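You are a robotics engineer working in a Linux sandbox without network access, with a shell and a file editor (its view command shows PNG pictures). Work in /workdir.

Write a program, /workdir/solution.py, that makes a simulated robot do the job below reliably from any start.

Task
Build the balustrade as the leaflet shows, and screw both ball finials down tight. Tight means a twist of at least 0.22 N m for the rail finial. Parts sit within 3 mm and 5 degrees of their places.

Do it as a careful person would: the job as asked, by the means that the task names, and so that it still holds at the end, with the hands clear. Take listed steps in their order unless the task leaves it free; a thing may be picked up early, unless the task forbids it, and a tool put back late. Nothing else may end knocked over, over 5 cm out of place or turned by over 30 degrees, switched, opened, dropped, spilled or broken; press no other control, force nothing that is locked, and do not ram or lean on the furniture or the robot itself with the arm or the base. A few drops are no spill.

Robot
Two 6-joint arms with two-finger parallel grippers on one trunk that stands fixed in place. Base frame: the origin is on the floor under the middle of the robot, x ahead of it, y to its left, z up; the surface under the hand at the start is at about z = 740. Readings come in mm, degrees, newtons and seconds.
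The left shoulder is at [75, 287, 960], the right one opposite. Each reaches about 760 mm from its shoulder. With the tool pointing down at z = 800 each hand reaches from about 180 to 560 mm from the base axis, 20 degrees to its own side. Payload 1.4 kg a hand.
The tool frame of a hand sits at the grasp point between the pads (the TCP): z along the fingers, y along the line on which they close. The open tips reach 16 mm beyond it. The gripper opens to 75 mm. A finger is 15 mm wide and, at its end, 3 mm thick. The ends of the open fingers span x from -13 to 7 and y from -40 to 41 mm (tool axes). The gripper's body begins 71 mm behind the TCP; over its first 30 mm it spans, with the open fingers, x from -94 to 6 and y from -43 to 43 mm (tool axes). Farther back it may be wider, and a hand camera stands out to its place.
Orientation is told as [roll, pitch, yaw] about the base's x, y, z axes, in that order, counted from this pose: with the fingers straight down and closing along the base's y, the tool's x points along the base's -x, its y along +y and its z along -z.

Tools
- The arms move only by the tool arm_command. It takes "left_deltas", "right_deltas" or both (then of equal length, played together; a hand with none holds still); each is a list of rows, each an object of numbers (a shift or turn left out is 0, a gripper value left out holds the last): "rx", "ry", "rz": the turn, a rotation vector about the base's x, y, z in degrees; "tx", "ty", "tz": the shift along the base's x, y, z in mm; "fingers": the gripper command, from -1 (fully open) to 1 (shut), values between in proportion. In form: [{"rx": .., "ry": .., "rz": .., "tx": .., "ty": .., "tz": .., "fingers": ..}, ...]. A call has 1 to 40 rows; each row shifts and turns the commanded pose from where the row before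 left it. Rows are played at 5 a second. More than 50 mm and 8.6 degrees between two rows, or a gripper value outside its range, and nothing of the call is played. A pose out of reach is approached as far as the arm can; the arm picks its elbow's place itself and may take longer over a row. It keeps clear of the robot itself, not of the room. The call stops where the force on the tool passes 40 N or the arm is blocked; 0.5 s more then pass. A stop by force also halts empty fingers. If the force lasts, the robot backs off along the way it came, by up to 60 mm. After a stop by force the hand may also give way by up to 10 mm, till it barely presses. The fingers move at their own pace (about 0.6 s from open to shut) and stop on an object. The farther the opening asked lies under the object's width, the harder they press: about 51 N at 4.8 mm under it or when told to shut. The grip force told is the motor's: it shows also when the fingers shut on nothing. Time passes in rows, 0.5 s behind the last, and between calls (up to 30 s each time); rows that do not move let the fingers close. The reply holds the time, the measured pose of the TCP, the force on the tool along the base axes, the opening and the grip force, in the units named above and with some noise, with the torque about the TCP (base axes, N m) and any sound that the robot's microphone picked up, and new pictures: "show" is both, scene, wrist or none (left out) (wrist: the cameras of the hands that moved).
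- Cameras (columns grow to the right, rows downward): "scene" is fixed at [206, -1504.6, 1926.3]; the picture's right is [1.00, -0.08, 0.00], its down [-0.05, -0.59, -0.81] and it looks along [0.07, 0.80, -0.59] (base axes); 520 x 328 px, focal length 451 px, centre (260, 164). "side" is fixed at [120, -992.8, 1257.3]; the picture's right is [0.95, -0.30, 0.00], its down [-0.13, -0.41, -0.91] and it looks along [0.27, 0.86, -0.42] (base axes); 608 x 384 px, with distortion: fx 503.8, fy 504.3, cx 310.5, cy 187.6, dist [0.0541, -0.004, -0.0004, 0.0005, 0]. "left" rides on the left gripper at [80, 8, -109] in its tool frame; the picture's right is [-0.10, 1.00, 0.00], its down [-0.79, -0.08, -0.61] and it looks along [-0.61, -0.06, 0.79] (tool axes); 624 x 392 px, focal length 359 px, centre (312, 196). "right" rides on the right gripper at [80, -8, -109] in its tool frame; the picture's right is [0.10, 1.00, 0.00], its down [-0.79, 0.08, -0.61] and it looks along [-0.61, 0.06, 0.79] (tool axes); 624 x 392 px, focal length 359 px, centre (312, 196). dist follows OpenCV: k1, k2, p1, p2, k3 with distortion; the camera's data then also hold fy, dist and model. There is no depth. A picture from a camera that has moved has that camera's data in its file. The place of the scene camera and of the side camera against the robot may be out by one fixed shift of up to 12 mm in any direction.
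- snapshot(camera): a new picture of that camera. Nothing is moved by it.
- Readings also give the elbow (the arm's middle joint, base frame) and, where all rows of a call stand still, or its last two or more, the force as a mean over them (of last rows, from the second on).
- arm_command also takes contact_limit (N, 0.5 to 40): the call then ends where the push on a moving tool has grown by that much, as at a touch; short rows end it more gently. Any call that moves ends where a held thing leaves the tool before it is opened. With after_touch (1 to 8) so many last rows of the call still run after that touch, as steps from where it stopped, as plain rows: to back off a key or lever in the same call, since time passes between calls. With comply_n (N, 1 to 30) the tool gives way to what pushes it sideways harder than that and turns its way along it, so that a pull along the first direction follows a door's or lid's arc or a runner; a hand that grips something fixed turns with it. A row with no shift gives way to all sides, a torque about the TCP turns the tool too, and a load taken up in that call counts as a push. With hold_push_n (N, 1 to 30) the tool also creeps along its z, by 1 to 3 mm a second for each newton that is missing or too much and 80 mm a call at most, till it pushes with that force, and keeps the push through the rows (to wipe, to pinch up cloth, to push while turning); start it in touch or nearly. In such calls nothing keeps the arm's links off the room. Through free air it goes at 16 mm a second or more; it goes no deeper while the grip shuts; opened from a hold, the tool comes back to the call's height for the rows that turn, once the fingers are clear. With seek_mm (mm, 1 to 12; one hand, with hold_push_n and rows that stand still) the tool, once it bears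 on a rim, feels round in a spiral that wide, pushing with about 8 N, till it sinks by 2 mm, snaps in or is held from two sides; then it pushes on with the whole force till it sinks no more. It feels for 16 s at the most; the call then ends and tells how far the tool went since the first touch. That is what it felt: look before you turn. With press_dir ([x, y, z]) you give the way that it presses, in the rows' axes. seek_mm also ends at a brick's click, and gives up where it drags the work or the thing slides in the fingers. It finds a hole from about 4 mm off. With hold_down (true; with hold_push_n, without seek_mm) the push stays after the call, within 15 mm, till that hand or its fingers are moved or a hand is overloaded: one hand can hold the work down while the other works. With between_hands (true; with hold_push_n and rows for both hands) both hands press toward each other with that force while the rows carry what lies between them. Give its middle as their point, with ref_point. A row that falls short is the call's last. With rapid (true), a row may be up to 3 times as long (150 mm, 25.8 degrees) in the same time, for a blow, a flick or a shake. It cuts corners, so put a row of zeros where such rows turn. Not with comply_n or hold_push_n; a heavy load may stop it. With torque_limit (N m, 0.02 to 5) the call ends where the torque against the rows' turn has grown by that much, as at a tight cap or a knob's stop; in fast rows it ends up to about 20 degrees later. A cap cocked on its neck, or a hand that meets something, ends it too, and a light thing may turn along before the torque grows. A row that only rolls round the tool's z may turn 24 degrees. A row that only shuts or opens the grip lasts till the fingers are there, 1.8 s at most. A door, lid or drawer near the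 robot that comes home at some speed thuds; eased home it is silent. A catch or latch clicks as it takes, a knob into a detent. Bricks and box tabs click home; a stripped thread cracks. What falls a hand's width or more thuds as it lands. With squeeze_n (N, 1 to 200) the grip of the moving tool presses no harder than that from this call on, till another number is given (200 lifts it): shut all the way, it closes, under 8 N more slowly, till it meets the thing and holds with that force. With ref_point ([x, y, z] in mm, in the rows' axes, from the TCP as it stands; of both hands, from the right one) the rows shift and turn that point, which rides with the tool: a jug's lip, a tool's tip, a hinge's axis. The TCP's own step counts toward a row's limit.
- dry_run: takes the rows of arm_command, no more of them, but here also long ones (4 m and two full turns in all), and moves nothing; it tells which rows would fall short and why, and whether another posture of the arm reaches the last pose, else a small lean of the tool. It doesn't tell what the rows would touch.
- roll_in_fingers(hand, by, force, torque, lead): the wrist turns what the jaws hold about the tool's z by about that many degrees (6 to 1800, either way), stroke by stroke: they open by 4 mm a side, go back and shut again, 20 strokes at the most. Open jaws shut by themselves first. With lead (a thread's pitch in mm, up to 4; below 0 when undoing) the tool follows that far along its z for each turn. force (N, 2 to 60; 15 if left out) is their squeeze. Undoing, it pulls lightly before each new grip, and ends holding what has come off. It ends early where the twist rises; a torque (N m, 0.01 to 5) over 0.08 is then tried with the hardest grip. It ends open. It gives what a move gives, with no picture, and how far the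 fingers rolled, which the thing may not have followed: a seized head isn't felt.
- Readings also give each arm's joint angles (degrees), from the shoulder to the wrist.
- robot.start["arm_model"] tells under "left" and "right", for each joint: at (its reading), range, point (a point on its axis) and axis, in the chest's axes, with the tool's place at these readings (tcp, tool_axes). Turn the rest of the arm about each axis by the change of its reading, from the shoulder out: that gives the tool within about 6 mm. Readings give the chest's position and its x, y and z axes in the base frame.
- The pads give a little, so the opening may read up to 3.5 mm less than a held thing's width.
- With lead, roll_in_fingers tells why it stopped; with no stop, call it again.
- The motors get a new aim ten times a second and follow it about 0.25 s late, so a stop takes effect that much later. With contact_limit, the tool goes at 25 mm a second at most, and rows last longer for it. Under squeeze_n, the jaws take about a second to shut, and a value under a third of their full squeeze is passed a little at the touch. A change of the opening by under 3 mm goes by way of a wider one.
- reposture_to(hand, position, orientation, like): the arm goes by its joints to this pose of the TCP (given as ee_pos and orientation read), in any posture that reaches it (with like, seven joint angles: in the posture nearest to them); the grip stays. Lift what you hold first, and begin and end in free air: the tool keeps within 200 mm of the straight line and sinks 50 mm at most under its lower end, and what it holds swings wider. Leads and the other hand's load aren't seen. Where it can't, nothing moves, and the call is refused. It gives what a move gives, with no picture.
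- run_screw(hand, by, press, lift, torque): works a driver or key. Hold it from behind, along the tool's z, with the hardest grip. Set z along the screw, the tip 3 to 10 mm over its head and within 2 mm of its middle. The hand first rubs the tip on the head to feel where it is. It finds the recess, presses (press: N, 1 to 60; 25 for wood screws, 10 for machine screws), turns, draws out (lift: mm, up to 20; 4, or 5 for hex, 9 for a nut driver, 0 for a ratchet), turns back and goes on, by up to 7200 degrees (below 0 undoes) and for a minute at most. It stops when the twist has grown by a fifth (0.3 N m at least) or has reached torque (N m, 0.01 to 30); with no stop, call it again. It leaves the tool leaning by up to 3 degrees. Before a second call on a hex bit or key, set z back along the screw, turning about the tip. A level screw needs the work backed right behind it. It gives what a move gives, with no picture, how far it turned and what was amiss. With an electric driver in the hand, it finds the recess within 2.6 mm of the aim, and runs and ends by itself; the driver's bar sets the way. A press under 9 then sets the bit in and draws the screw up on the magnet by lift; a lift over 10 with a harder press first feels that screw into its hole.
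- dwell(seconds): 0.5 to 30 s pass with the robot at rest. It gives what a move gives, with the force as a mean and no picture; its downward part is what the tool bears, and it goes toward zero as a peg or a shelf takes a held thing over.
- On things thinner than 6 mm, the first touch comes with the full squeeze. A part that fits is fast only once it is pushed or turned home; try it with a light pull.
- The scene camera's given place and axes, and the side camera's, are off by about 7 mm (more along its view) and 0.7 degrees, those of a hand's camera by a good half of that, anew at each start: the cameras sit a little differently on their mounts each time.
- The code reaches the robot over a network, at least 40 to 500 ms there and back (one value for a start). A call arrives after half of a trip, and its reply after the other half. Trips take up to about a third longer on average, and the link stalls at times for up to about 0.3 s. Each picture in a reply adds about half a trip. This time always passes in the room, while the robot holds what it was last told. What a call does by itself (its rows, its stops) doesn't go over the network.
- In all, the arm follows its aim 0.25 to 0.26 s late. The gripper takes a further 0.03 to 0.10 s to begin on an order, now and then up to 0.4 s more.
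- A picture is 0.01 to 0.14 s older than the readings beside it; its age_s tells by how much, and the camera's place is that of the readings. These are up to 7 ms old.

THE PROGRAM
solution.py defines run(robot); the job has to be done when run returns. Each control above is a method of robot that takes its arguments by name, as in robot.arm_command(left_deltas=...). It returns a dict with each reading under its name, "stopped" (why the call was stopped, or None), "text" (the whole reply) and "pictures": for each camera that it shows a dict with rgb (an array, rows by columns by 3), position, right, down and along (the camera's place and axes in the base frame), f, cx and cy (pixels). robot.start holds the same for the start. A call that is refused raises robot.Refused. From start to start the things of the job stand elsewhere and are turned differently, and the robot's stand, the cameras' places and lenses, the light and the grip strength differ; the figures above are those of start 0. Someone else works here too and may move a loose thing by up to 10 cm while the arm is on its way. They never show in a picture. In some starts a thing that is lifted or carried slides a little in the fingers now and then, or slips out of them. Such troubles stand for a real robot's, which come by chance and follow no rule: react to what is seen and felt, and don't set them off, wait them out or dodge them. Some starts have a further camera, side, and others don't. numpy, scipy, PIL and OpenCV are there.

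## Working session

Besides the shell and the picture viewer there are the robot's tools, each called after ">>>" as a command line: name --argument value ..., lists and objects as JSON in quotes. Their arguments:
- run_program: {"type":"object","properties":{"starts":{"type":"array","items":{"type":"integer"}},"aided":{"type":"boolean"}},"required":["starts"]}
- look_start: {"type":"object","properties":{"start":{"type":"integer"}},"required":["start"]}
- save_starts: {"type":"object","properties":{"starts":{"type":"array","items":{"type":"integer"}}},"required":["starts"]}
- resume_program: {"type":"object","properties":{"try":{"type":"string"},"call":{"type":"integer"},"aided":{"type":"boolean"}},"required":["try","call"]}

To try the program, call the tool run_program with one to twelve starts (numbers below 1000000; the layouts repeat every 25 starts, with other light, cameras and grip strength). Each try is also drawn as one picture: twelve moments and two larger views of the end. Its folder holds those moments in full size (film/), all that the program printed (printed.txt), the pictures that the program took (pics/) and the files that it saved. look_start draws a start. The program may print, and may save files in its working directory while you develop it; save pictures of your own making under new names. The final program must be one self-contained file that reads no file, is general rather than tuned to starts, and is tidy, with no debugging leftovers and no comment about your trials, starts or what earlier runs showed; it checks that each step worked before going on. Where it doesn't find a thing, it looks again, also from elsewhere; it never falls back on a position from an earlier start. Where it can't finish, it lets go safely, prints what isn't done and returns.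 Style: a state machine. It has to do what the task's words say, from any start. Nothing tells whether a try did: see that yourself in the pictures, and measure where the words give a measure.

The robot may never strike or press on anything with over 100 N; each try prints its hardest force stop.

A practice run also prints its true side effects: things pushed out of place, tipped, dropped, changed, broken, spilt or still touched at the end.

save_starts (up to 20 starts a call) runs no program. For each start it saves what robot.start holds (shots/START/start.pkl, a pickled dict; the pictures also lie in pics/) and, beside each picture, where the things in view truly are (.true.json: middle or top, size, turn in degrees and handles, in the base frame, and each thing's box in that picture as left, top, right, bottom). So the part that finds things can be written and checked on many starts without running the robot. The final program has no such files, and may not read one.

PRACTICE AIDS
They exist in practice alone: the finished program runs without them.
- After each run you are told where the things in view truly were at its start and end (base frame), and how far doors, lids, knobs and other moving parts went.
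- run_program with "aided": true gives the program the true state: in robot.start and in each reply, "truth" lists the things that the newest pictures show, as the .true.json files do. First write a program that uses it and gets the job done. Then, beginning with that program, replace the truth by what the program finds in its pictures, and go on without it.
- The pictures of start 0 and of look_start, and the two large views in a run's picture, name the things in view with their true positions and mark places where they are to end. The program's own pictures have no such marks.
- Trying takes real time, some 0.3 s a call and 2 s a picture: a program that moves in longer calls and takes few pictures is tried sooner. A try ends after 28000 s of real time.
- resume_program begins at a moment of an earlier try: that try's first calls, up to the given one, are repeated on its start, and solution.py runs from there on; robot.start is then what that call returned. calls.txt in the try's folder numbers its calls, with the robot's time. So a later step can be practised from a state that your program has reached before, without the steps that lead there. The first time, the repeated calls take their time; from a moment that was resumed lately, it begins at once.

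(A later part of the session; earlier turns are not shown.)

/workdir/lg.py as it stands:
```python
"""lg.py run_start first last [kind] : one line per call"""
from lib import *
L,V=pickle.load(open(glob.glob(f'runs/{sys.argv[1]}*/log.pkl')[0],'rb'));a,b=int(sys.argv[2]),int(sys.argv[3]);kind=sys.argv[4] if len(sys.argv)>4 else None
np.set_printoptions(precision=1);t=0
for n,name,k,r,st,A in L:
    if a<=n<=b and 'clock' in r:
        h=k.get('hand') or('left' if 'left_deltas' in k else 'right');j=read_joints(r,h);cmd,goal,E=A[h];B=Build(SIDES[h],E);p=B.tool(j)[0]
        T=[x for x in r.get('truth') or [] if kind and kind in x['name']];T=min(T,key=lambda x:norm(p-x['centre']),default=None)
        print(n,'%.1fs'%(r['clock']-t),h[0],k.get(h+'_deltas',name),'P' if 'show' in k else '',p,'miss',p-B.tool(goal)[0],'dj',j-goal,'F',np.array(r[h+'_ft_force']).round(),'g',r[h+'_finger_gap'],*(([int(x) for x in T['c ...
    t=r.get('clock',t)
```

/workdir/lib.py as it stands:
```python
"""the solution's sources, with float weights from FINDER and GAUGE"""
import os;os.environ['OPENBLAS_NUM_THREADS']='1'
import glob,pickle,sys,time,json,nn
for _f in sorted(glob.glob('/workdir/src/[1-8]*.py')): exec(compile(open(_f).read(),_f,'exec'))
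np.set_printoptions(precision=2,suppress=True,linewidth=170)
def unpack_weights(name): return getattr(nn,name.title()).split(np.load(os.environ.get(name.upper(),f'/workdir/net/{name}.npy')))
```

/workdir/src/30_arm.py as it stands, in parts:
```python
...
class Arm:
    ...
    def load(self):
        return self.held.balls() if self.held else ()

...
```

```bash
cd /workdir && sed -n '40,44p;50,54p' runs/021_start186/dev.txt | cut -c1-200; python3 lg.py 021_start186 589 597 finial | cut -c1-200; grep -h "look None" runs/0{19,21}*/dev.txt | cut -c1-150; sed -n '52,56p' runs/021_start197/dev.txt | sed 's/|[^|]*|//g' | cut -c1-250;  sed -n '52,56p' runs/021_start179/dev.txt | rev | cut -c1-200 | rev; grep -A2 "719/294" runs/021_start178/dev.txt | cut -c1-200
```

```text
1023/405 PICK collar L55 [ 290. -275.  761.] t0  e [-1.3  1.4 -0.2] gap 33.3
1056/417 FIT x125 drop6 load [ 3.6  0.1 11.8] e [-1.6  0.5  0.6] seen [0] entry true [ 4.2 -0.1] z219 t0 WIGGLE 2 8.6 WIGGLE 3.5 9.2 WIGGLE 5 9.2 Trouble: the collar does not go in.
1088/430 FIT x125 drop6 load [ 3.   0.1 12.2] e [-1.8 -1.5  0.4] seen [0] entry true [-0.7 -1.2] z220 t0 rel true [-0.8  0.2] z197 t1
1091/432 CHECK look 193.8 true [-0.2  1. ] z194 t0 Step 7: the collar is in place.
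1123/444 PICK collar R20 [ 406. -504.  746.] t0  e [-0.2 -0.5 -0.1] gap 33.3
1506/582 TIGHTEN |0.07 230 168  |0.11 230 82  |0.13 229 -18  |0.13 229 -117  |0.14 229 145  |0.15 228 51  |0.12 228 -47  |0.09 228 -145  |0.11 227 113  |0.12 227 12  |0.09 227 -87  |0.10 226 175  |0.1
1534/593 PICK finial R45 [ 266. -490.  763.] t0  e [nan nan nan] gap 33.9
1538/596 FIT x-125 drop0 Trouble: the right arm was held up: stopped in row 9 (right hand): the held thing left the tool; the commanded pose is now the measured one.
1547/602 SEARCH
1552/604 SEARCH
589 2.6s r 9  [ 267.4 -488.8  767. ] miss [ 1.  -1.  -0.8] dj [-0.2  0.3 -0.3 -0.3  0.1  0.8] F [1. 1. 2.] g 50.2 [400, -45, 934] 0
590 2.5s r 9  [ 267.6 -487.9  768. ] miss [1.3 0.  0.2] dj [-0.1  0.  -0.3  0.2  0.3  0.1] F [1. 1. 2.] g 50.2 [400, -45, 934] 0
591 2.5s r 9  [ 265.7 -487.4  767.9] miss [-0.6  0.5  0.1] dj [-0.1 -0.2  0.1  0.1  0.2  0.1] F [-0.  1.  2.] g 50.2 [400, -45, 934] 0
592 1.1s r 1  [ 265.6 -487.4  767.2] miss [-0.8  0.5 -0.6] dj [-0.1  0.   0.1  0.   0.2  0.1] F [0. 1. 5.] g 33.9 [400, -45, 934] 0
593 1.9s r 6  [ 264.9 -487.2  810.7] miss [-1.5  0.7 -2.2] dj [-0.1  0.2  0.2 -0.3  0.2  0.2] F [-0.  0. -3.] g 33.9 [400, -45, 934] 0
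594 2.5s r 34  [ 342.8 -423.1  835.9] miss [ -55.6 -372.4 -162.6] dj [-40.7   0.5  33.1 -12.9 -63.1 -98.5] F [0. 1. 1.] g 0.0 [400, -45, 934] 0 [-14.   11.8  37.7 -60.9 -30.4 -61. ] stopped in row 9 (
595 0.9s r reposture_to  [ 342.6 -424.6  836.1] miss [-0.2 -1.4  0.2] dj [-0.1 -0.   0.1 -0.1 -0.3 -0.6] F [0. 0. 1.] g 0.0 [400, -45, 934] 0
596 0.9s l reposture_to  [ 170.1  574.5 1133. ] miss [ 0.4 -0.2  0. ] dj [-0.1 -0.   0.   0.   0.  -0. ] F [-1.  0.  0.] g 0.0 [597, 110, 963] 0
597 1.6s r 1  [ 342.5 -424.6  836.1] miss [-0.3 -1.5  0.2] dj [-0.1 -0.   0.1 -0.1 -0.3 -0.5] F [-0.  0. -0.] g 0.0 [400, -45, 934] 0
880/358 CHECK look None true [-1.  -0.1] z101 t180 Step 5: the urn is in place.
646/230 CHECK look None true [0.1 0.5] z97 t0 Step 3: the rod is in place.
507/209 CHECK look None true [ 0. -0.] z97 t0 Step 3: the rod is in place.
533/213 CHECK look None true [-0.5  0.2] z97 t0 Step 3: the rod is in place.
732/300 CHECK look None  Step 3: the rod is in place.
1350/536 CHECK look None  Step 8: the finial is in place.
1358/542 TIGHTEN look None  Trouble: the finial is not on its stud.
1332/529 FIT x125 drop0 load [ 5.3 -0.  10. ] e [-0.1 -0.7  0.7] seen [0] entry true [-0.9 -1.7] z235 t0 rel true [ 2.2 -3.6] z232 t2
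1350/536 CHECK look None  Step 8: the finial is in place.
1358/542 TIGHTEN look None  Trouble: the finial is not on its stud.
1382/552 PICK finial L-35 [664. 235. 753.] t64 REST e [ 0.5 -0.5 -1. ] gap 33.5
1397/559 SET_DOWN load [ 0.7  0.1 14.7] e [ 0.8 -1.1 -0.8] seen [0] rel 
719/294 FIT x60 drop0 load [-19.2  -0.2  17.3] e [-8.6 -5.2 -4. ] seen [-1, 'no'] entry  WIGGLE 2 17.8 WIGGLE 3.5 16.9 WIGGLE 5 16.8 rel true [  4. -10.] z120 t165
732/300 CHECK look None  Step 3: the rod is in place.
736/302 CHOOSE true [347.  -1. 755.] t0bash: rev: command not found
bash: rev: command not found
```

View /workdir/runs/021_start186/film.png

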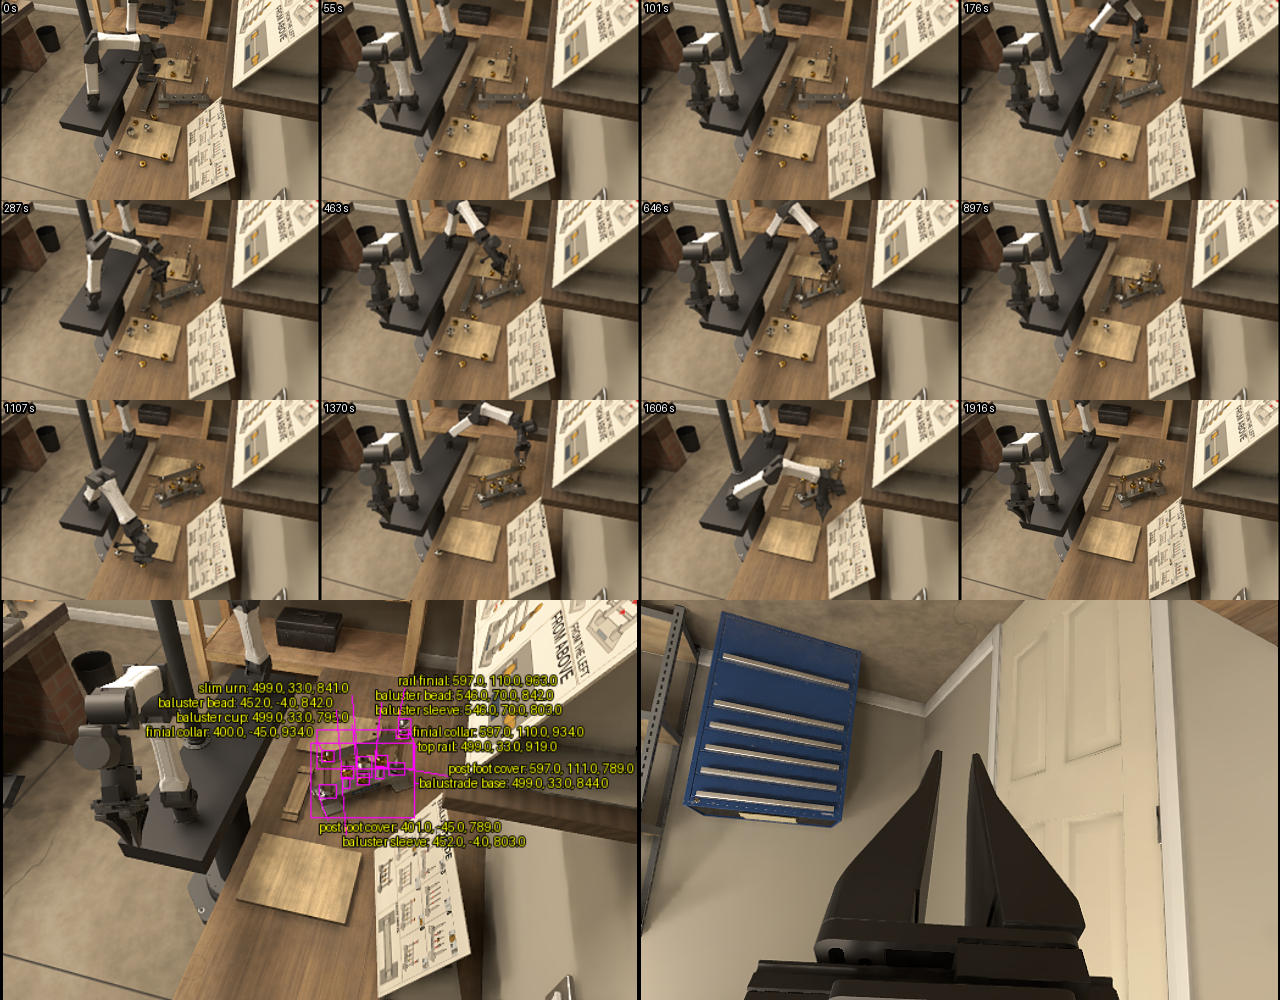

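```bash
cd /workdir && grep -H "CHECK.* t1[0-9][0-9].*\(urn\|cup\|cover\|finial\)" runs/0{17,19,21}*/dev.txt | cut -c1-150; sed -n '/^851/,/^880/p' runs/021_start175/dev.txt | cut -c1-200; grep -h "entry true.* z23[0-9]" runs/0{17,19,21}*/dev.txt | sed 's/.*load//; s/seen \[.*\] entry//' | cut -c1-130; grep -A3 "^1831" runs/021_start179/dev.txt | python3 -c "
import sys
for l in sys.stdin: print(l[:20],'...',l[-200:].strip())"
```

```text
runs/019_start155/dev.txt:880/358 CHECK look None true [-1.  -0.1] z101 t180 Step 5: the urn is in place.
851/355 FIT x0 drop0 DROP urn [ 479. -212.  932.] Trouble: dropped.
862/363 SEARCH
867/365 SEARCH
871/367 SEARCH
875/369 SEARCH
878/371 SEARCH
883/373 SEARCH
889/375 SEARCH
897/377 SEARCH
901/379 SEARCH
906/381 SEARCH
911/383 SEARCH
917/385 SEARCH
922/387 SEARCH
928/389 SEARCH
936/391 SEARCH
963/405 CHOOSE true [454.  18. 762.] t76
989/414 PICK urn L-60 [454.  18. 759.] t102 REST e [ 1.7 -1.6  1.7] gap 43.6
1004/420 SET_DOWN load [-0.3  0.1 13. ] e [ 2.1  4.9 -1. ] seen [0] rel 
1045/438 CHOOSE true [321. 242. 786.] t180
1065/446 PICK urn L-130 [323. 242. 786.] t180 REST e [2.8 1.7 0.1] gap 44.4
1082/453 SET_DOWN load [-4.  -0.  -1.4] e [ 1.9  4.  -2.5] seen [0] rel 
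1107/467 CHOOSE true [378. 356. 777.] t83
1128/476 PICK urn L50 [380. 359. 776.] t81 REST e [ 1.1  0.2 -0.9] gap 44.0
1143/483 SET_DOWN load [ 1.5 -0.   4.1] e [1.2 3.9 1.8] seen [0] rel 
1147/485 CHOOSE true [314. 235. 786.] t0
1182/496 PICK urn R60 [317. 236. 786.] t0  e [-0.2 -0.2  0.1] gap 44.2
1208/509 FIT x0 drop0 load [3.2 0.1 2.4] e [-0.8 -0.  -0.5] seen [0] entry true [-1.7  5.1] z216 t1 rel true [1.1 1.9] z101 t1
1212/511 CHECK look 102.0 true [1.1 0.9] z101 t0 Step 5: the urn is in place.
1217/513 CHOOSE true [ 493. -277.  771.] t0
1231/520 PICK bead R25 [ 493. -276.  772.] t0  e [0.3 0.7 0.5] gap 38.1
1237/524 FIT x-60 drop30 DROP bead [ 451. -104.  942.] Trouble: dropped.
1272/542 CHOOSE true [ 527. -118.  756.] t180
1290/550 PICK bead R15 [ 527. -119.  758.] t0  e [0.3 0.7 0.4] gap 38.1
1306/559 FIT x-60 drop30 load [-1.3  0.1  4.9] e [1.  0.3 2.1] seen [0] entry true [-1.1  0.2] z197 t180 rel true [-0.1 -0.9] z130 t179
1310/561 CHECK look 101.7 true [-0.1 -0.9] z102 t180 Step 5: the bead is in place.
1317/563 CHOOSE true [522. -15. 756.] t0
1337/571 PICK bead R25 [523. -14. 756.] t0  e [1.  1.  0.2] gap 38.1
1363/584 FIT x60 drop15 load [ 1.3 -0.   5.9] e [ 0.6  0.2 -0.4] seen [0] entry true [1.1 0.8] z198 t0 rel true [ 2.  -1.2] z116 t1
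1367/586 CHECK look 102.8 true [-0.9 -0.1] z102 t0 Step 5: the bead is in place.
1375/590 CHOOSE true [258. -14. 771.] t0
1390/597 PICK rail R30 [259. -13. 770.] t0  e [ 0.8  1.4 -0.8] gap 35.9
1444/616 FIT x0 drop0 load [ 0.1 -0.   4.6] e [0.7 1.  2.2] seen [0, -1] entry true [1.1 0.9] z217 t1 WIGGLE 2 8.2 WIGGLE 3.5 7.3 WIGGLE 5 7.1 rel true [-1.   0.1] z179 t1
1465/622 CHECK look 179.3 true [0. 0.] z179 t0 Step 6: the rail is in place.
1469/624 CHOOSE true [ 240. -345.  761.] t0
1482/630 PICK collar R35 [ 240. -344.  761.] t0  e [ 1.2  0.6 -0.2] gap 33.2
1489/634 FIT x-125 drop0 DROP collar [ 469. -107. 1001.] Trouble: dropped.
1498/640 CHOOSE true [ 475. -106.  746.] t0
1510/646 PICK collar R40 [ 475. -105.  746.] t0  e [ 0.3  0.1 -0.1] gap 33.4
1525/654 FIT x-125 drop0 load [ 4.   0.  12.7] e [ 0.8 -0.1  0.1] seen [0] entry true [-0.2 -0.4] z218 t0 rel true [-0.1  0.6] z194 t0
1529/656 CHECK look 194.1 true [-0.1  0.6] z194 t0 Step 7: the collar is in place.
1536/658 CHOOSE true [ 240. -275.  761.] t0
1548/664 PICK collar R0 [ 241. -275.  761.] t0  e [-0.4  0.5 -0.2] gap 33.9
1564/672 FIT x125 drop0 load [ 2.4 -0.  13.9] e [-0.1  0.2  0.5] seen [0] entry true [ 1.1 -1.6] z217 t1 rel true [ 0.1 -1.5] z194 t1
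1568/674 CHECK look 193.8 true [ 0.1 -1.5] z194 t0 Step 7: the collar is in place.
1572/676 CHOOSE true [ 367. -490.  763.] t0
1584/682 PICK finial R50 [ 233. -402.  778.] t0  e [nan nan nan] gap 33.9
1612/692 FIT x-125 drop0 load [ 0.3 -0.1  3.9] e [nan nan nan] seen [0] entry  rel 
1616/694 CHECK look 230.0  Step 8: the finial is in place.
1857/766 TIGHTEN |0.02 23 -150  |0.08 23 -150  |0.11 23 -150  |0.06 23 -150  |0.09 23 -150  |0.02 23 -150  |0.10 23 -150  |0.08 23 -150  |0.10 23 -150  |0.08 23 -150  |0.09 23 -150  |0.10 23 -150  |0.
1868/769 CHOOSE true [ 367. -490.  763.] t0
1884/776 PICK finial R45 [ 367. -490.  763.] t0  e [0.3 0.3 0.4] gap 34.1
1891/780 FIT x125 drop0 DROP finial [ 435. -337.  918.] Trouble: dropped.
1901/786 SEARCH
1928/800 CHOOSE true [ 311. -331.  772.] t77
1948/809 PICK finial R40 [ 312. -332.  773.] t50 REST e [-0.  0.  0.] gap 34.3
1963/816 SET_DOWN load [ 1.3 -0.2  3.4] e [-0.   0.9 -0.1] seen [0] rel 
1991/830 CHOOSE true [529. -45. 757.] t77
1999/832 PICK finial R50 [524. -55. 766.] t44 REST Trouble: the finial has been moved.
2006/836 CHOOSE true [529. -45. 757.] t77
2035/845 PICK finial L-10 [529. -47. 759.] t60 REST e [ 2.8 -3.4  2.2] gap 33.7
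2050/852 SET_DOWN load [-6.  -0.   6.3] e [ 3.9 -0.3  1.5] seen [0] rel 
2060/856 CHOOSE true [280. 215. 778.] t0
2087/865 PICK finial R55 [282. 217. 778.] t0  e [ 0.7  1.4 -0.1] gap 34.1
2108/873 FIT x125 drop0 load [2.7 0.1 3. ] e [ 0.  -0.4 -0.8] seen [0] entry true [ 2.1 -0.7] z235 t1 rel true [ 0.1 -0.6] z230 t0
2111/875 CHECK look 229.5 true [ 0.1 -0.6] z230 t0 Step 8: the finial is in place.
2349/949 TIGHTEN |0.03 230 -44  |0.06 230 176  |0.07 229 35  |0.10 229 -105  |0.12 228 115  |0.08 228 -25  |0.10 227 -165  |0.07 227 54  |0.11 226 -86  |0.11 226 133  |0.08 225 -8  |0.06 225 -149  |0.
 [ 2.3 -0.   4.2] e [-1.  -1.  -0.9]  true [ 1.1 -0.6] z236 t1 rel true [ 0.1 -0.6] z230 t0
 [2.9 0.1 4.7] e [-0.5  1.2 -1.1]  true [3.  0.1] z239 t0 rel true [-0.  -0.8] z230 t0
 [ 5.7 -0.1 11.3] e [ 0.6  0.1 -0.7]  true [-1. -0.] z235 t1 rel true [0. 1.] z230 t0
 [ 5.4 -0.  10.2] e [-0.6  0.1 -0.8]  true [2.1 0.4] z236 t1 rel true [ 0.7 -0. ] z230 t0
 [ 4.3 -0.1  9.9] e [ 0.6 -0.2 -0.1]  true [ 1. -2.] z234 t1 rel true [ 0. -0.] z230 t0
 [-1.2 -0.   4.5] e [ 0.6 -0.3 -0.9]  true [ 1. -2.] z235 t0 rel true [0. 1.] z230 t0
 [3.  0.1 5.3] e [ 0.5 -0.2 -1.3]  true [-1.  -2.2] z237 t1 rel true [-0.  -0.2] z230 t0
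 [1.4 0.1 4.4] e [-0.5  1.1 -0.7]  true [0.2 3.2] z237 t2 rel true [0.2 1. ] z230 t0
 [2.2 0.1 4.6] e [ 1.3  0.4 -0.3]  true [-1.6  1.2] z238 t0 rel true [0.3 0. ] z230 t0
 [2.2 0.1 3.8] e [-0.2  0.7  0.8]  true [0.8 1.5] z237 t0 rel true [-0.3 -0.7] z230 t0
 [2.3 0.  4.2] e [-0.7 -1.   0.7]  true [-1.7 -0.4] z235 t0 rel true [0.3 0.7] z230 t0
 [ 0.1 -0.1  3.3] e [0.2 1.2 0.3]  true [-0.9  0.3] z238 t1 rel true [-0.1 -0.4] z230 t0
 [ 2.  -0.   3.5] e [-1.2  1.  -0.3]  true [ 0.6 -0.3] z234 t1 rel true [ 0.9 -1.3] z230 t0
 [ 0.9 -0.1  4.4] e [-0.2  0.7 -0.7]  true [-1.3  0.7] z236 t1 rel true [-0.5 -0. ] z230 t0
 [2.7 0.  4.5] e [ 0.7 -0.5  0.3]  true [ 0. -1.] z236 t0 rel true [0. 0.] z230 t0
 [ 3.3 -0.1  4.6] e [ 0.2 -1.  -0.6]  true [-1. -1.] z237 t1 rel true [0. 1.] z230 t0
 [4.  0.1 7.8] e [0.1 1.3 0.8]  true [0.1 2.3] z233 t0 rel true [-0.2 -1.2] z230 t0
 [ 0.1 -0.1  3.9] e [ 0.6  1.4 -0.6]  true [-0.1 -0.8] z234 t2 rel true [-0.1 -0.8] z230 t0
 [0.4 0.  2.6] e [-0.1  1.4  0.3]  true [1.1 1. ] z237 t1 rel true [0.1 0.8] z230 t0
 [ 5.9 -0.1  8.9] e [0.4 0.  0.4]  true [1.9 1.7] z233 t1 Trouble: the right arm was held up: out of reach.
 [1.6 0.  5. ] e [-1.3 -1.   0.7]  true [0. 1.] z235 t1 rel true [0. 1.] z230 t0
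 [1.9 0.  4. ] e [1.5 0.5 0.9]  true [ 0.2 -1. ] z237 t1 rel true [-0.4 -0.1] z230 t0
 [2.7 0.1 3. ] e [ 0.  -0.4 -0.8]  true [ 2.1 -0.7] z235 t1 rel true [ 0.1 -0.6] z230 t0
 [5.3 0.1 9.1] e [-0.6  0.3  0.5]  true [ 0.4 -1.6] z237 t0 rel true [0.2 0.4] z230 t0
 [0.8 0.1 4.1] e [ 0.6 -1.  -0.7]  true [ 0. -1.] z238 t0 rel true [0. 0.] z230 t0
 [2.2 0.1 3.5] e [ 0.8  0.5 -0.6]  true [-0.6 -2.5] z239 t2 rel true [ 0.7 -1. ] z230 t0
 [1.2 0.  2.3] e [-1.  -0.3  0.3]  true [3.4 0.6] z236 t0 rel true [0.6 0.3] z230 t0
 [ 1.7 -0.1  5. ] e [ 0.3 -0.   0.7]  true [-1.  1.] z235 t1 rel true [0. 0.] z230 t0
 [5.6 0.1 9. ] e [-0.2 -0.5  1.2]  true [2.  2.6] z236 t2 rel true [ 0.7 -0.1] z230 t0
 [ 5.3 -0.  10. ] e [-0.1 -0.7  0.7]  true [-0.9 -1.7] z235 t0 rel true [ 2.2 -3.6] z232 t2
 [1.8 0.1 4.5] e [1.5 0.7 0.1]  true [-1.   1.3] z236 t0 rel true [ 0.  -0.8] z230 t0
1831/638 TIGHTEN |0. ... -122  |0.05 224 100  |0.04 224 -33  |0.10 224 -169  |0.07 223 57  |-0.45 223 9 S:stopped in row 9 (left hand):  |0.80 223 -3  look 227.2 true [-0.1 -0.4] z223 t0 Trouble: the finial is not tight yet.
1873/656 TIGHTEN |0. ... 1873/656 TIGHTEN |0.04 223 -3  |-0.75 223 -2 S:stopped in row 3 (left hand):  |0.61 223 -3  look 223.0 true [-0.1 -0.4] z223 t0
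```

```bash
cd /workdir && python3 lg.py 021_start197 521 530 finial | cut -c1-200; cat vw.py; tail -3 mk.log
```

```text
521 1.9s r 6  [ 322.5 -360.   832.7] miss [ 1.  -0.9  0.7] dj [-0.3  0.1  0.  -0.5  0.6 -0.5] F [-0.  0. -3.] g 33.9 [326, -356, 823] 1
522 5.6s r 24  [466.6 134.2 997.9] miss [-0.2 -2.8 -5.6] dj [-0.3  0.3  0.2  0.5  0.2 -0.3] F [-1. -1. -0.] g 33.9 [468, 141, 989] 1
523 0.8s r 1 P [466.5 134.2 997.8] miss [-0.3 -2.8 -5.8] dj [-0.3  0.3  0.2  0.5  0.2 -0.4] F [-1. -1. -0.] g 33.9 [468, 141, 989] 1
524 2.6s r 9  [468.  138.1 986.6] miss [0.2 0.9 1.1] dj [ 0.1 -0.  -0.  -0.3 -0.1  0. ] F [ 0. -1.  1.] g 33.9 [472, 142, 977] 1
525 2.8s r 11  [467.5 137.5 984.9] miss [-0.3  0.3 -0.6] dj [ 0.1  0.  -0.   0.1 -0.5 -0.4] F [-0. -1.  0.] g 33.9 [471, 142, 975] 0
526 1.5s r 4  [469.5 139.8 981.5] miss [1.7 2.5 5. ] dj [ 0.2 -0.1 -0.5 -0.5 -0.6 -0.5] F [ 1. -1.  2.] g 33.9 [473, 144, 972] 1
527 4.4s r 19  [464.9 145.1 982. ] miss [1.7 2.5 5.5] dj [-0.  -0.3 -0.2 -0.9  0.1 -0.1] F [-3. -7. -2.] g 33.9 [473, 145, 972] 2
528 1.4s r 4  [465.3 144.1 983.3] miss [ 0.4 -1.   1.3] dj [-0.1 -0.  -0.2  0.4 -0.1 -0.2] F [-4. -4. -2.] g 51.0 [469, 143, 934] 0
529 1.3s r 3  [ 468.8  144.  1027.2] miss [ 3.8 -0.4  6.5] dj [-0.3  0.3 -1.4  0.2 -0.2  0.2] F [-3. -6. -2.] g 51.0 [469, 143, 934] 0
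530 6.8s r 31  [ 163.  -578.  1140.6] miss [-0.7 -0.1  0.2] dj [ 0.   0.1 -0.2  0.2 -0.4 -0.4] F [ 1. -2.  2.] g 51.0 [462, -106, 934] 0
"""vw.py run_start first last [scale] [state]: pictures with sightings (green), marks (red) and truth (blue)"""
from lib import *
def load(d):
    L,V=pickle.load(open(d+'/log.pkl','rb'));files={h:sorted(glob.glob(f'{d}/pics/*_{h}.png'),key=lambda f:int(os.path.basename(f).split('_')[0]))[1:] for h in SIDES};c={h:0 for h in SIDES}
    for v in V: v['file']=files[v['h']][c[v['h']]];c[v['h']]+=1
    return L,V
def draw(v,sc=.66,flip=True):
    im=(255*(cv2.imread(v['file'])/255)**.7).astype('B')[::-1,::-1].copy();c,R=Build(SIDES[v['h']],v['E'][int(v['h']=='right')]).camera(v['j'],v['way']);im=cv2.resize(im,None,fx=sc,fy=sc,interpolation=cv2.INTER_AREA)
    P=lambda q:tuple(np.int32(np.clip((-q[:2]/q[2]*359.4+[312,196])*sc,-999,1999)))
    for k,ray,d,b,ax,se,q in v['S']: cv2.circle(im,P(ray),int(SPANS[k]/d*359*sc),(0,255,0));cv2.putText(im,'%s%d'%(k[:3],9.9*q),P(ray),0,.35,(0,255,0))
    for k,car,val,p,ax,cr,seen,sg in v['marks']:
        q=(p-c)@R
        if k!='base' and q[2]>20: cv2.drawMarker(im,P(q),(0,255,255) if car else (0,0,255),1,7)
    for t in v['truth'] or []:
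        q=(t['centre']-c)@R
        if q[2]>20: cv2.circle(im,P(q),2,(255,80,0),-1)
    cv2.putText(im,'%s %d %s'%(v['file'].split('_start')[1].split('/')[0],v['call'],v['h']),(3,12),0,.4,(255,255,255));return im
def sheet(ims,cols=3,out='v/t.png'):
    while len(ims)%cols: ims.append(ims[0]*0)
    cv2.imwrite(out,np.vstack([np.hstack(ims[i:i+cols]) for i in range(0,len(ims),cols)]))
if __name__=='__main__':
    ims=[]
    for a in sys.argv[1:]:
        r,lo,hi=a.split(':');L,V=load(glob.glob('runs/'+r.replace('_','_start'))[0]);ims+=[draw(v,float(os.environ.get('SC',.66))) for v in V if int(lo)<=v['call']<=int(hi)]
    sheet(ims,int(os.environ.get('COLS',3)))
runs/021_start177 97 gauge [-0.2  0.1 -0.2 -0.  -0.  -0. ] per view [0.2  0.33 0.15 0.05 0.04 0.08]
runs/021_start178 199 gauge [-0.3  0.1 -0.   0.   0.   0. ] per view [0.17 0.17 0.1  0.05 0.04 0.06]
runs/021_start179 96 gauge [-0.5 -0.3 -0.1  0.   0.   0. ] per view [0.17 0.25 0.13 0.05 0.04 0.08]
```

```bash
cd /workdir && grep -H "look None.*rod" runs/0{19,21}*/dev.txt | cut -c1-60; grep -B1 -A3 "PICK urn" runs/019_start155/dev.txt | cut -c1-170; cat > sc.py <<'E'
"""sc.py run : final state of each start by the truth"""
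from lib import *
Z={'cover':789,'plain':837,'sleeve':803,'cup':795,'urn':841,'bead':842,'top rail':919,'collar':934,'rail finial':963}
for f in sorted(glob.glob(f'runs/{sys.argv[1]}*/log.pkl')):
    L,V=pickle.load(open(f,'rb'));T=[x[3]['truth'] for x in L if x[3].get('truth')][-1];out=[]
    for t in T:
        k=next((k for k in Z if k in t['name'] and not(k=='rail finial' and 'collar' in t['name'])),None)
        if k and (abs(t['centre'][2]-Z[k])>2 or (t['tilt'] if k in('cover','cup','urn','top rail','rail finial') else min(t['tilt'],180-t['tilt']))>4): out.append('%s z%d t%d'%(k,t['centre'][2],t['tilt']))
    print(f[5:17],len(T),out[:4])
E
python3 sc.py 019; python3 sc.py 021;python3 sc.py 017
```

```text
runs/019_start169/dev.txt:646/230 CHECK look None true [0.1 
runs/019_start173/dev.txt:507/209 CHECK look None true [ 0. 
runs/019_start174/dev.txt:533/213 CHECK look None true [-0.5
runs/021_start178/dev.txt:732/300 CHECK look None  Step 3: t
679/282 CHECK look 62.7 true [ 0.2 -1.9] z63 t0 Step 4: the sleeve is in place.
713/292 PICK urn R140 [ 443. -642.  771.] t180 REST e [-0.5 -0.7 -0. ] gap 44.3
745/305 SET_DOWN load [-0.5  0.  -1.7] e [-1.3  1.  -0.5] seen ['no'] rel 
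781/318 PICK urn L55 [421. 123. 775.] t91 REST e [-1.   2.6 -2.2] gap 44.0
798/325 SET_DOWN load [ 2. -0.  4.] e [ 1.8  0.6 -4. ] seen [0] rel 
830/336 PICK urn R60 [440. 119. 786.] t0  e [-1.8  0.3  0. ] gap 43.7
871/352 FIT x0 drop0 load [ 3.2 -0.   3.7] e [-0.1 -0.6 -1.1] seen [0] entry true [-1.9 -2.1] z215 t179 rel true [-2.  -0.1] z101 t179
880/358 CHECK look None true [-1.  -0.1] z101 t180 Step 5: the urn is in place.
901/367 PICK bead R20 [ 468. -345.  771.] t0  e [-0.2 -1.6  0.5] gap 37.8
019_start155 16 ['urn z841 t180']
019_start158 16 ['cover z749 t0', 'sleeve z778 t0', 'cup z770 t0', 'sleeve z763 t0']
019_start160 16 []
019_start162 16 []
019_start164 16 []
019_start165 16 []
019_start166 16 []
019_start169 16 []
019_start171 16 ['bead z771 t0', 'urn z830 t1', 'top rail z771 t0', 'collar z746 t0']
019_start172 16 ['rail finial z970 t0']
019_start173 16 []
019_start174 16 []
021_start175 16 []
021_start177 16 []
021_start178 16 ['plain z770 t108']
021_start179 16 []
021_start181 16 ['plain z774 t69', 'sleeve z778 t0', 'cup z770 t0', 'sleeve z763 t0']
021_start182 16 ['collar z746 t0', 'collar z758 t90', 'rail finial z763 t0']
021_start183 16 ['cover z749 t0', 'plain z837 t7', 'sleeve z778 t0', 'cup z770 t0']
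021_start184 16 ['rail finial z758 t92']
021_start186 16 []
021_start188 16 []
021_start196 16 []
021_start197 16 []
017_start125 16 []
017_start126 16 []
017_start127 16 ['top rail z823 t2', 'collar z746 t0', 'collar z746 t0', 'rail finial z778 t0']
017_start128 16 []
017_start130 16 ['sleeve z763 t0', 'cup z770 t180', 'sleeve z778 t0', 'bead z771 t0']
017_start131 16 []
017_start132 16 []
017_start134 16 []
017_start138 16 ['bead z756 t180', 'top rail z761 t0', 'collar z761 t0', 'collar z761 t0']
017_start142 16 []
017_start143 16 []
017_start145 16 []
```

```bash
cd /workdir && SC=0.66 python3 vw.py 019_155:283:340 019_169:224:230 019_173:204:209 && python3 -c "
import cv2;print(cv2.imread('/workdir/v/t.png').shape)"
```

```text
(1813, 1236, 3)
```

View /workdir/v/t.png

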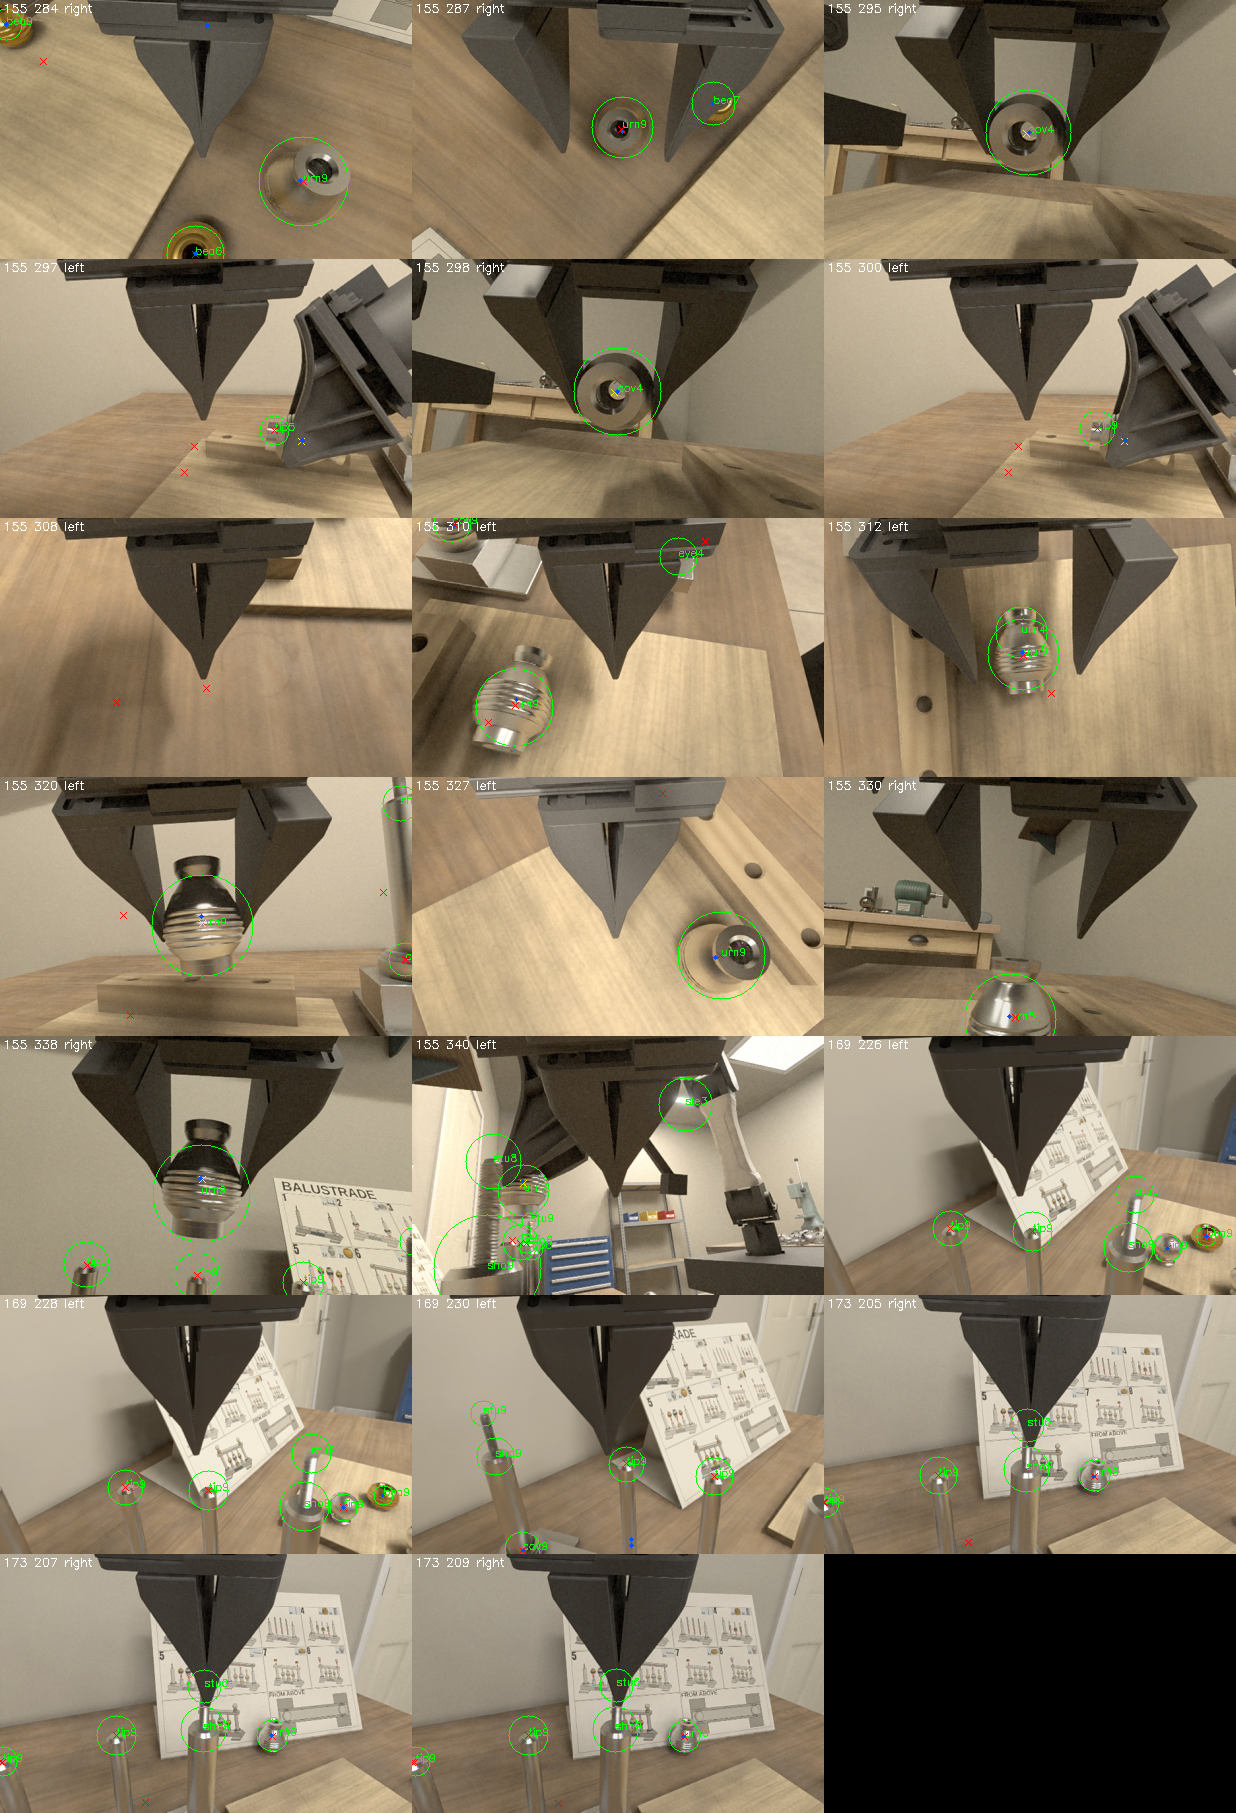

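```bash
cd /workdir; cat mk.log | tail -5; ls; wc -l src/*; ps aux | grep python | head
```

```text
runs/021_start184 181 gauge [-0.6  0.2 -0.   0.   0.   0.1] per view [0.14 0.21 0.09 0.05 0.05 0.06]
runs/021_start186 163 gauge [-0.2 -0.4 -0.2 -0.  -0.1 -0. ] per view [0.23 0.35 0.2  0.07 0.08 0.08]
runs/021_start188 103 gauge [-0.4  0.  -0.   0.   0.1  0. ] per view [0.16 0.21 0.12 0.05 0.05 0.07]
runs/021_start196 110 gauge [-0.  -0.9 -0.  -0.   0.   0. ] per view [0.29 0.33 0.16 0.06 0.05 0.09]
runs/021_start197 112 gauge [-0.4  0.  -0.1  0.   0.1  0. ] per view [0.21 0.27 0.2  0.05 0.06 0.07]
blk.py
body.py
body2.py
body3.py
body4.py
body5.py
body6.py
body_data.pkl
build.py
ck.py
crop.py
dbg.py
dev.py
devrun.py
diag.py
e4.py
e5.py
e6.py
e7.py
ed.py
ev.py
ev2.py
fake.py
fix.py
fk.py
fr.py
furn.py
held.py
kin.py
lab
lab2.py
label.py
lg.py
lib.py
mk.log
mk.sh
mont.py
net
nn.py
off.py
old
oracle.py
pack.py
patch.py
pics
prof.py
refit.py
rp.py
runs
sc.py
scene.py
shots
show2.py
solution.py
src
start0
sync.py
t.py
train.py
v
vw.py
wall.py
x1.py
x2.py
x3.py
   135 src/10_geometry.py
   149 src/20_kinematics.py
   254 src/30_arm.py
   145 src/40_parts.py
   184 src/50_eye.py
   288 src/60_chart.py
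   100 src/62_floor.py
   193 src/65_scene.py
   269 src/70_planner.py
   113 src/72_towing.py
    94 src/75_lookout.py
   235 src/78_hands.py
   203 src/85_job.py
  2362 total
agent    12310  0.0  0.0   4320  2692 ?        S    08:20   0:00 grep python
```

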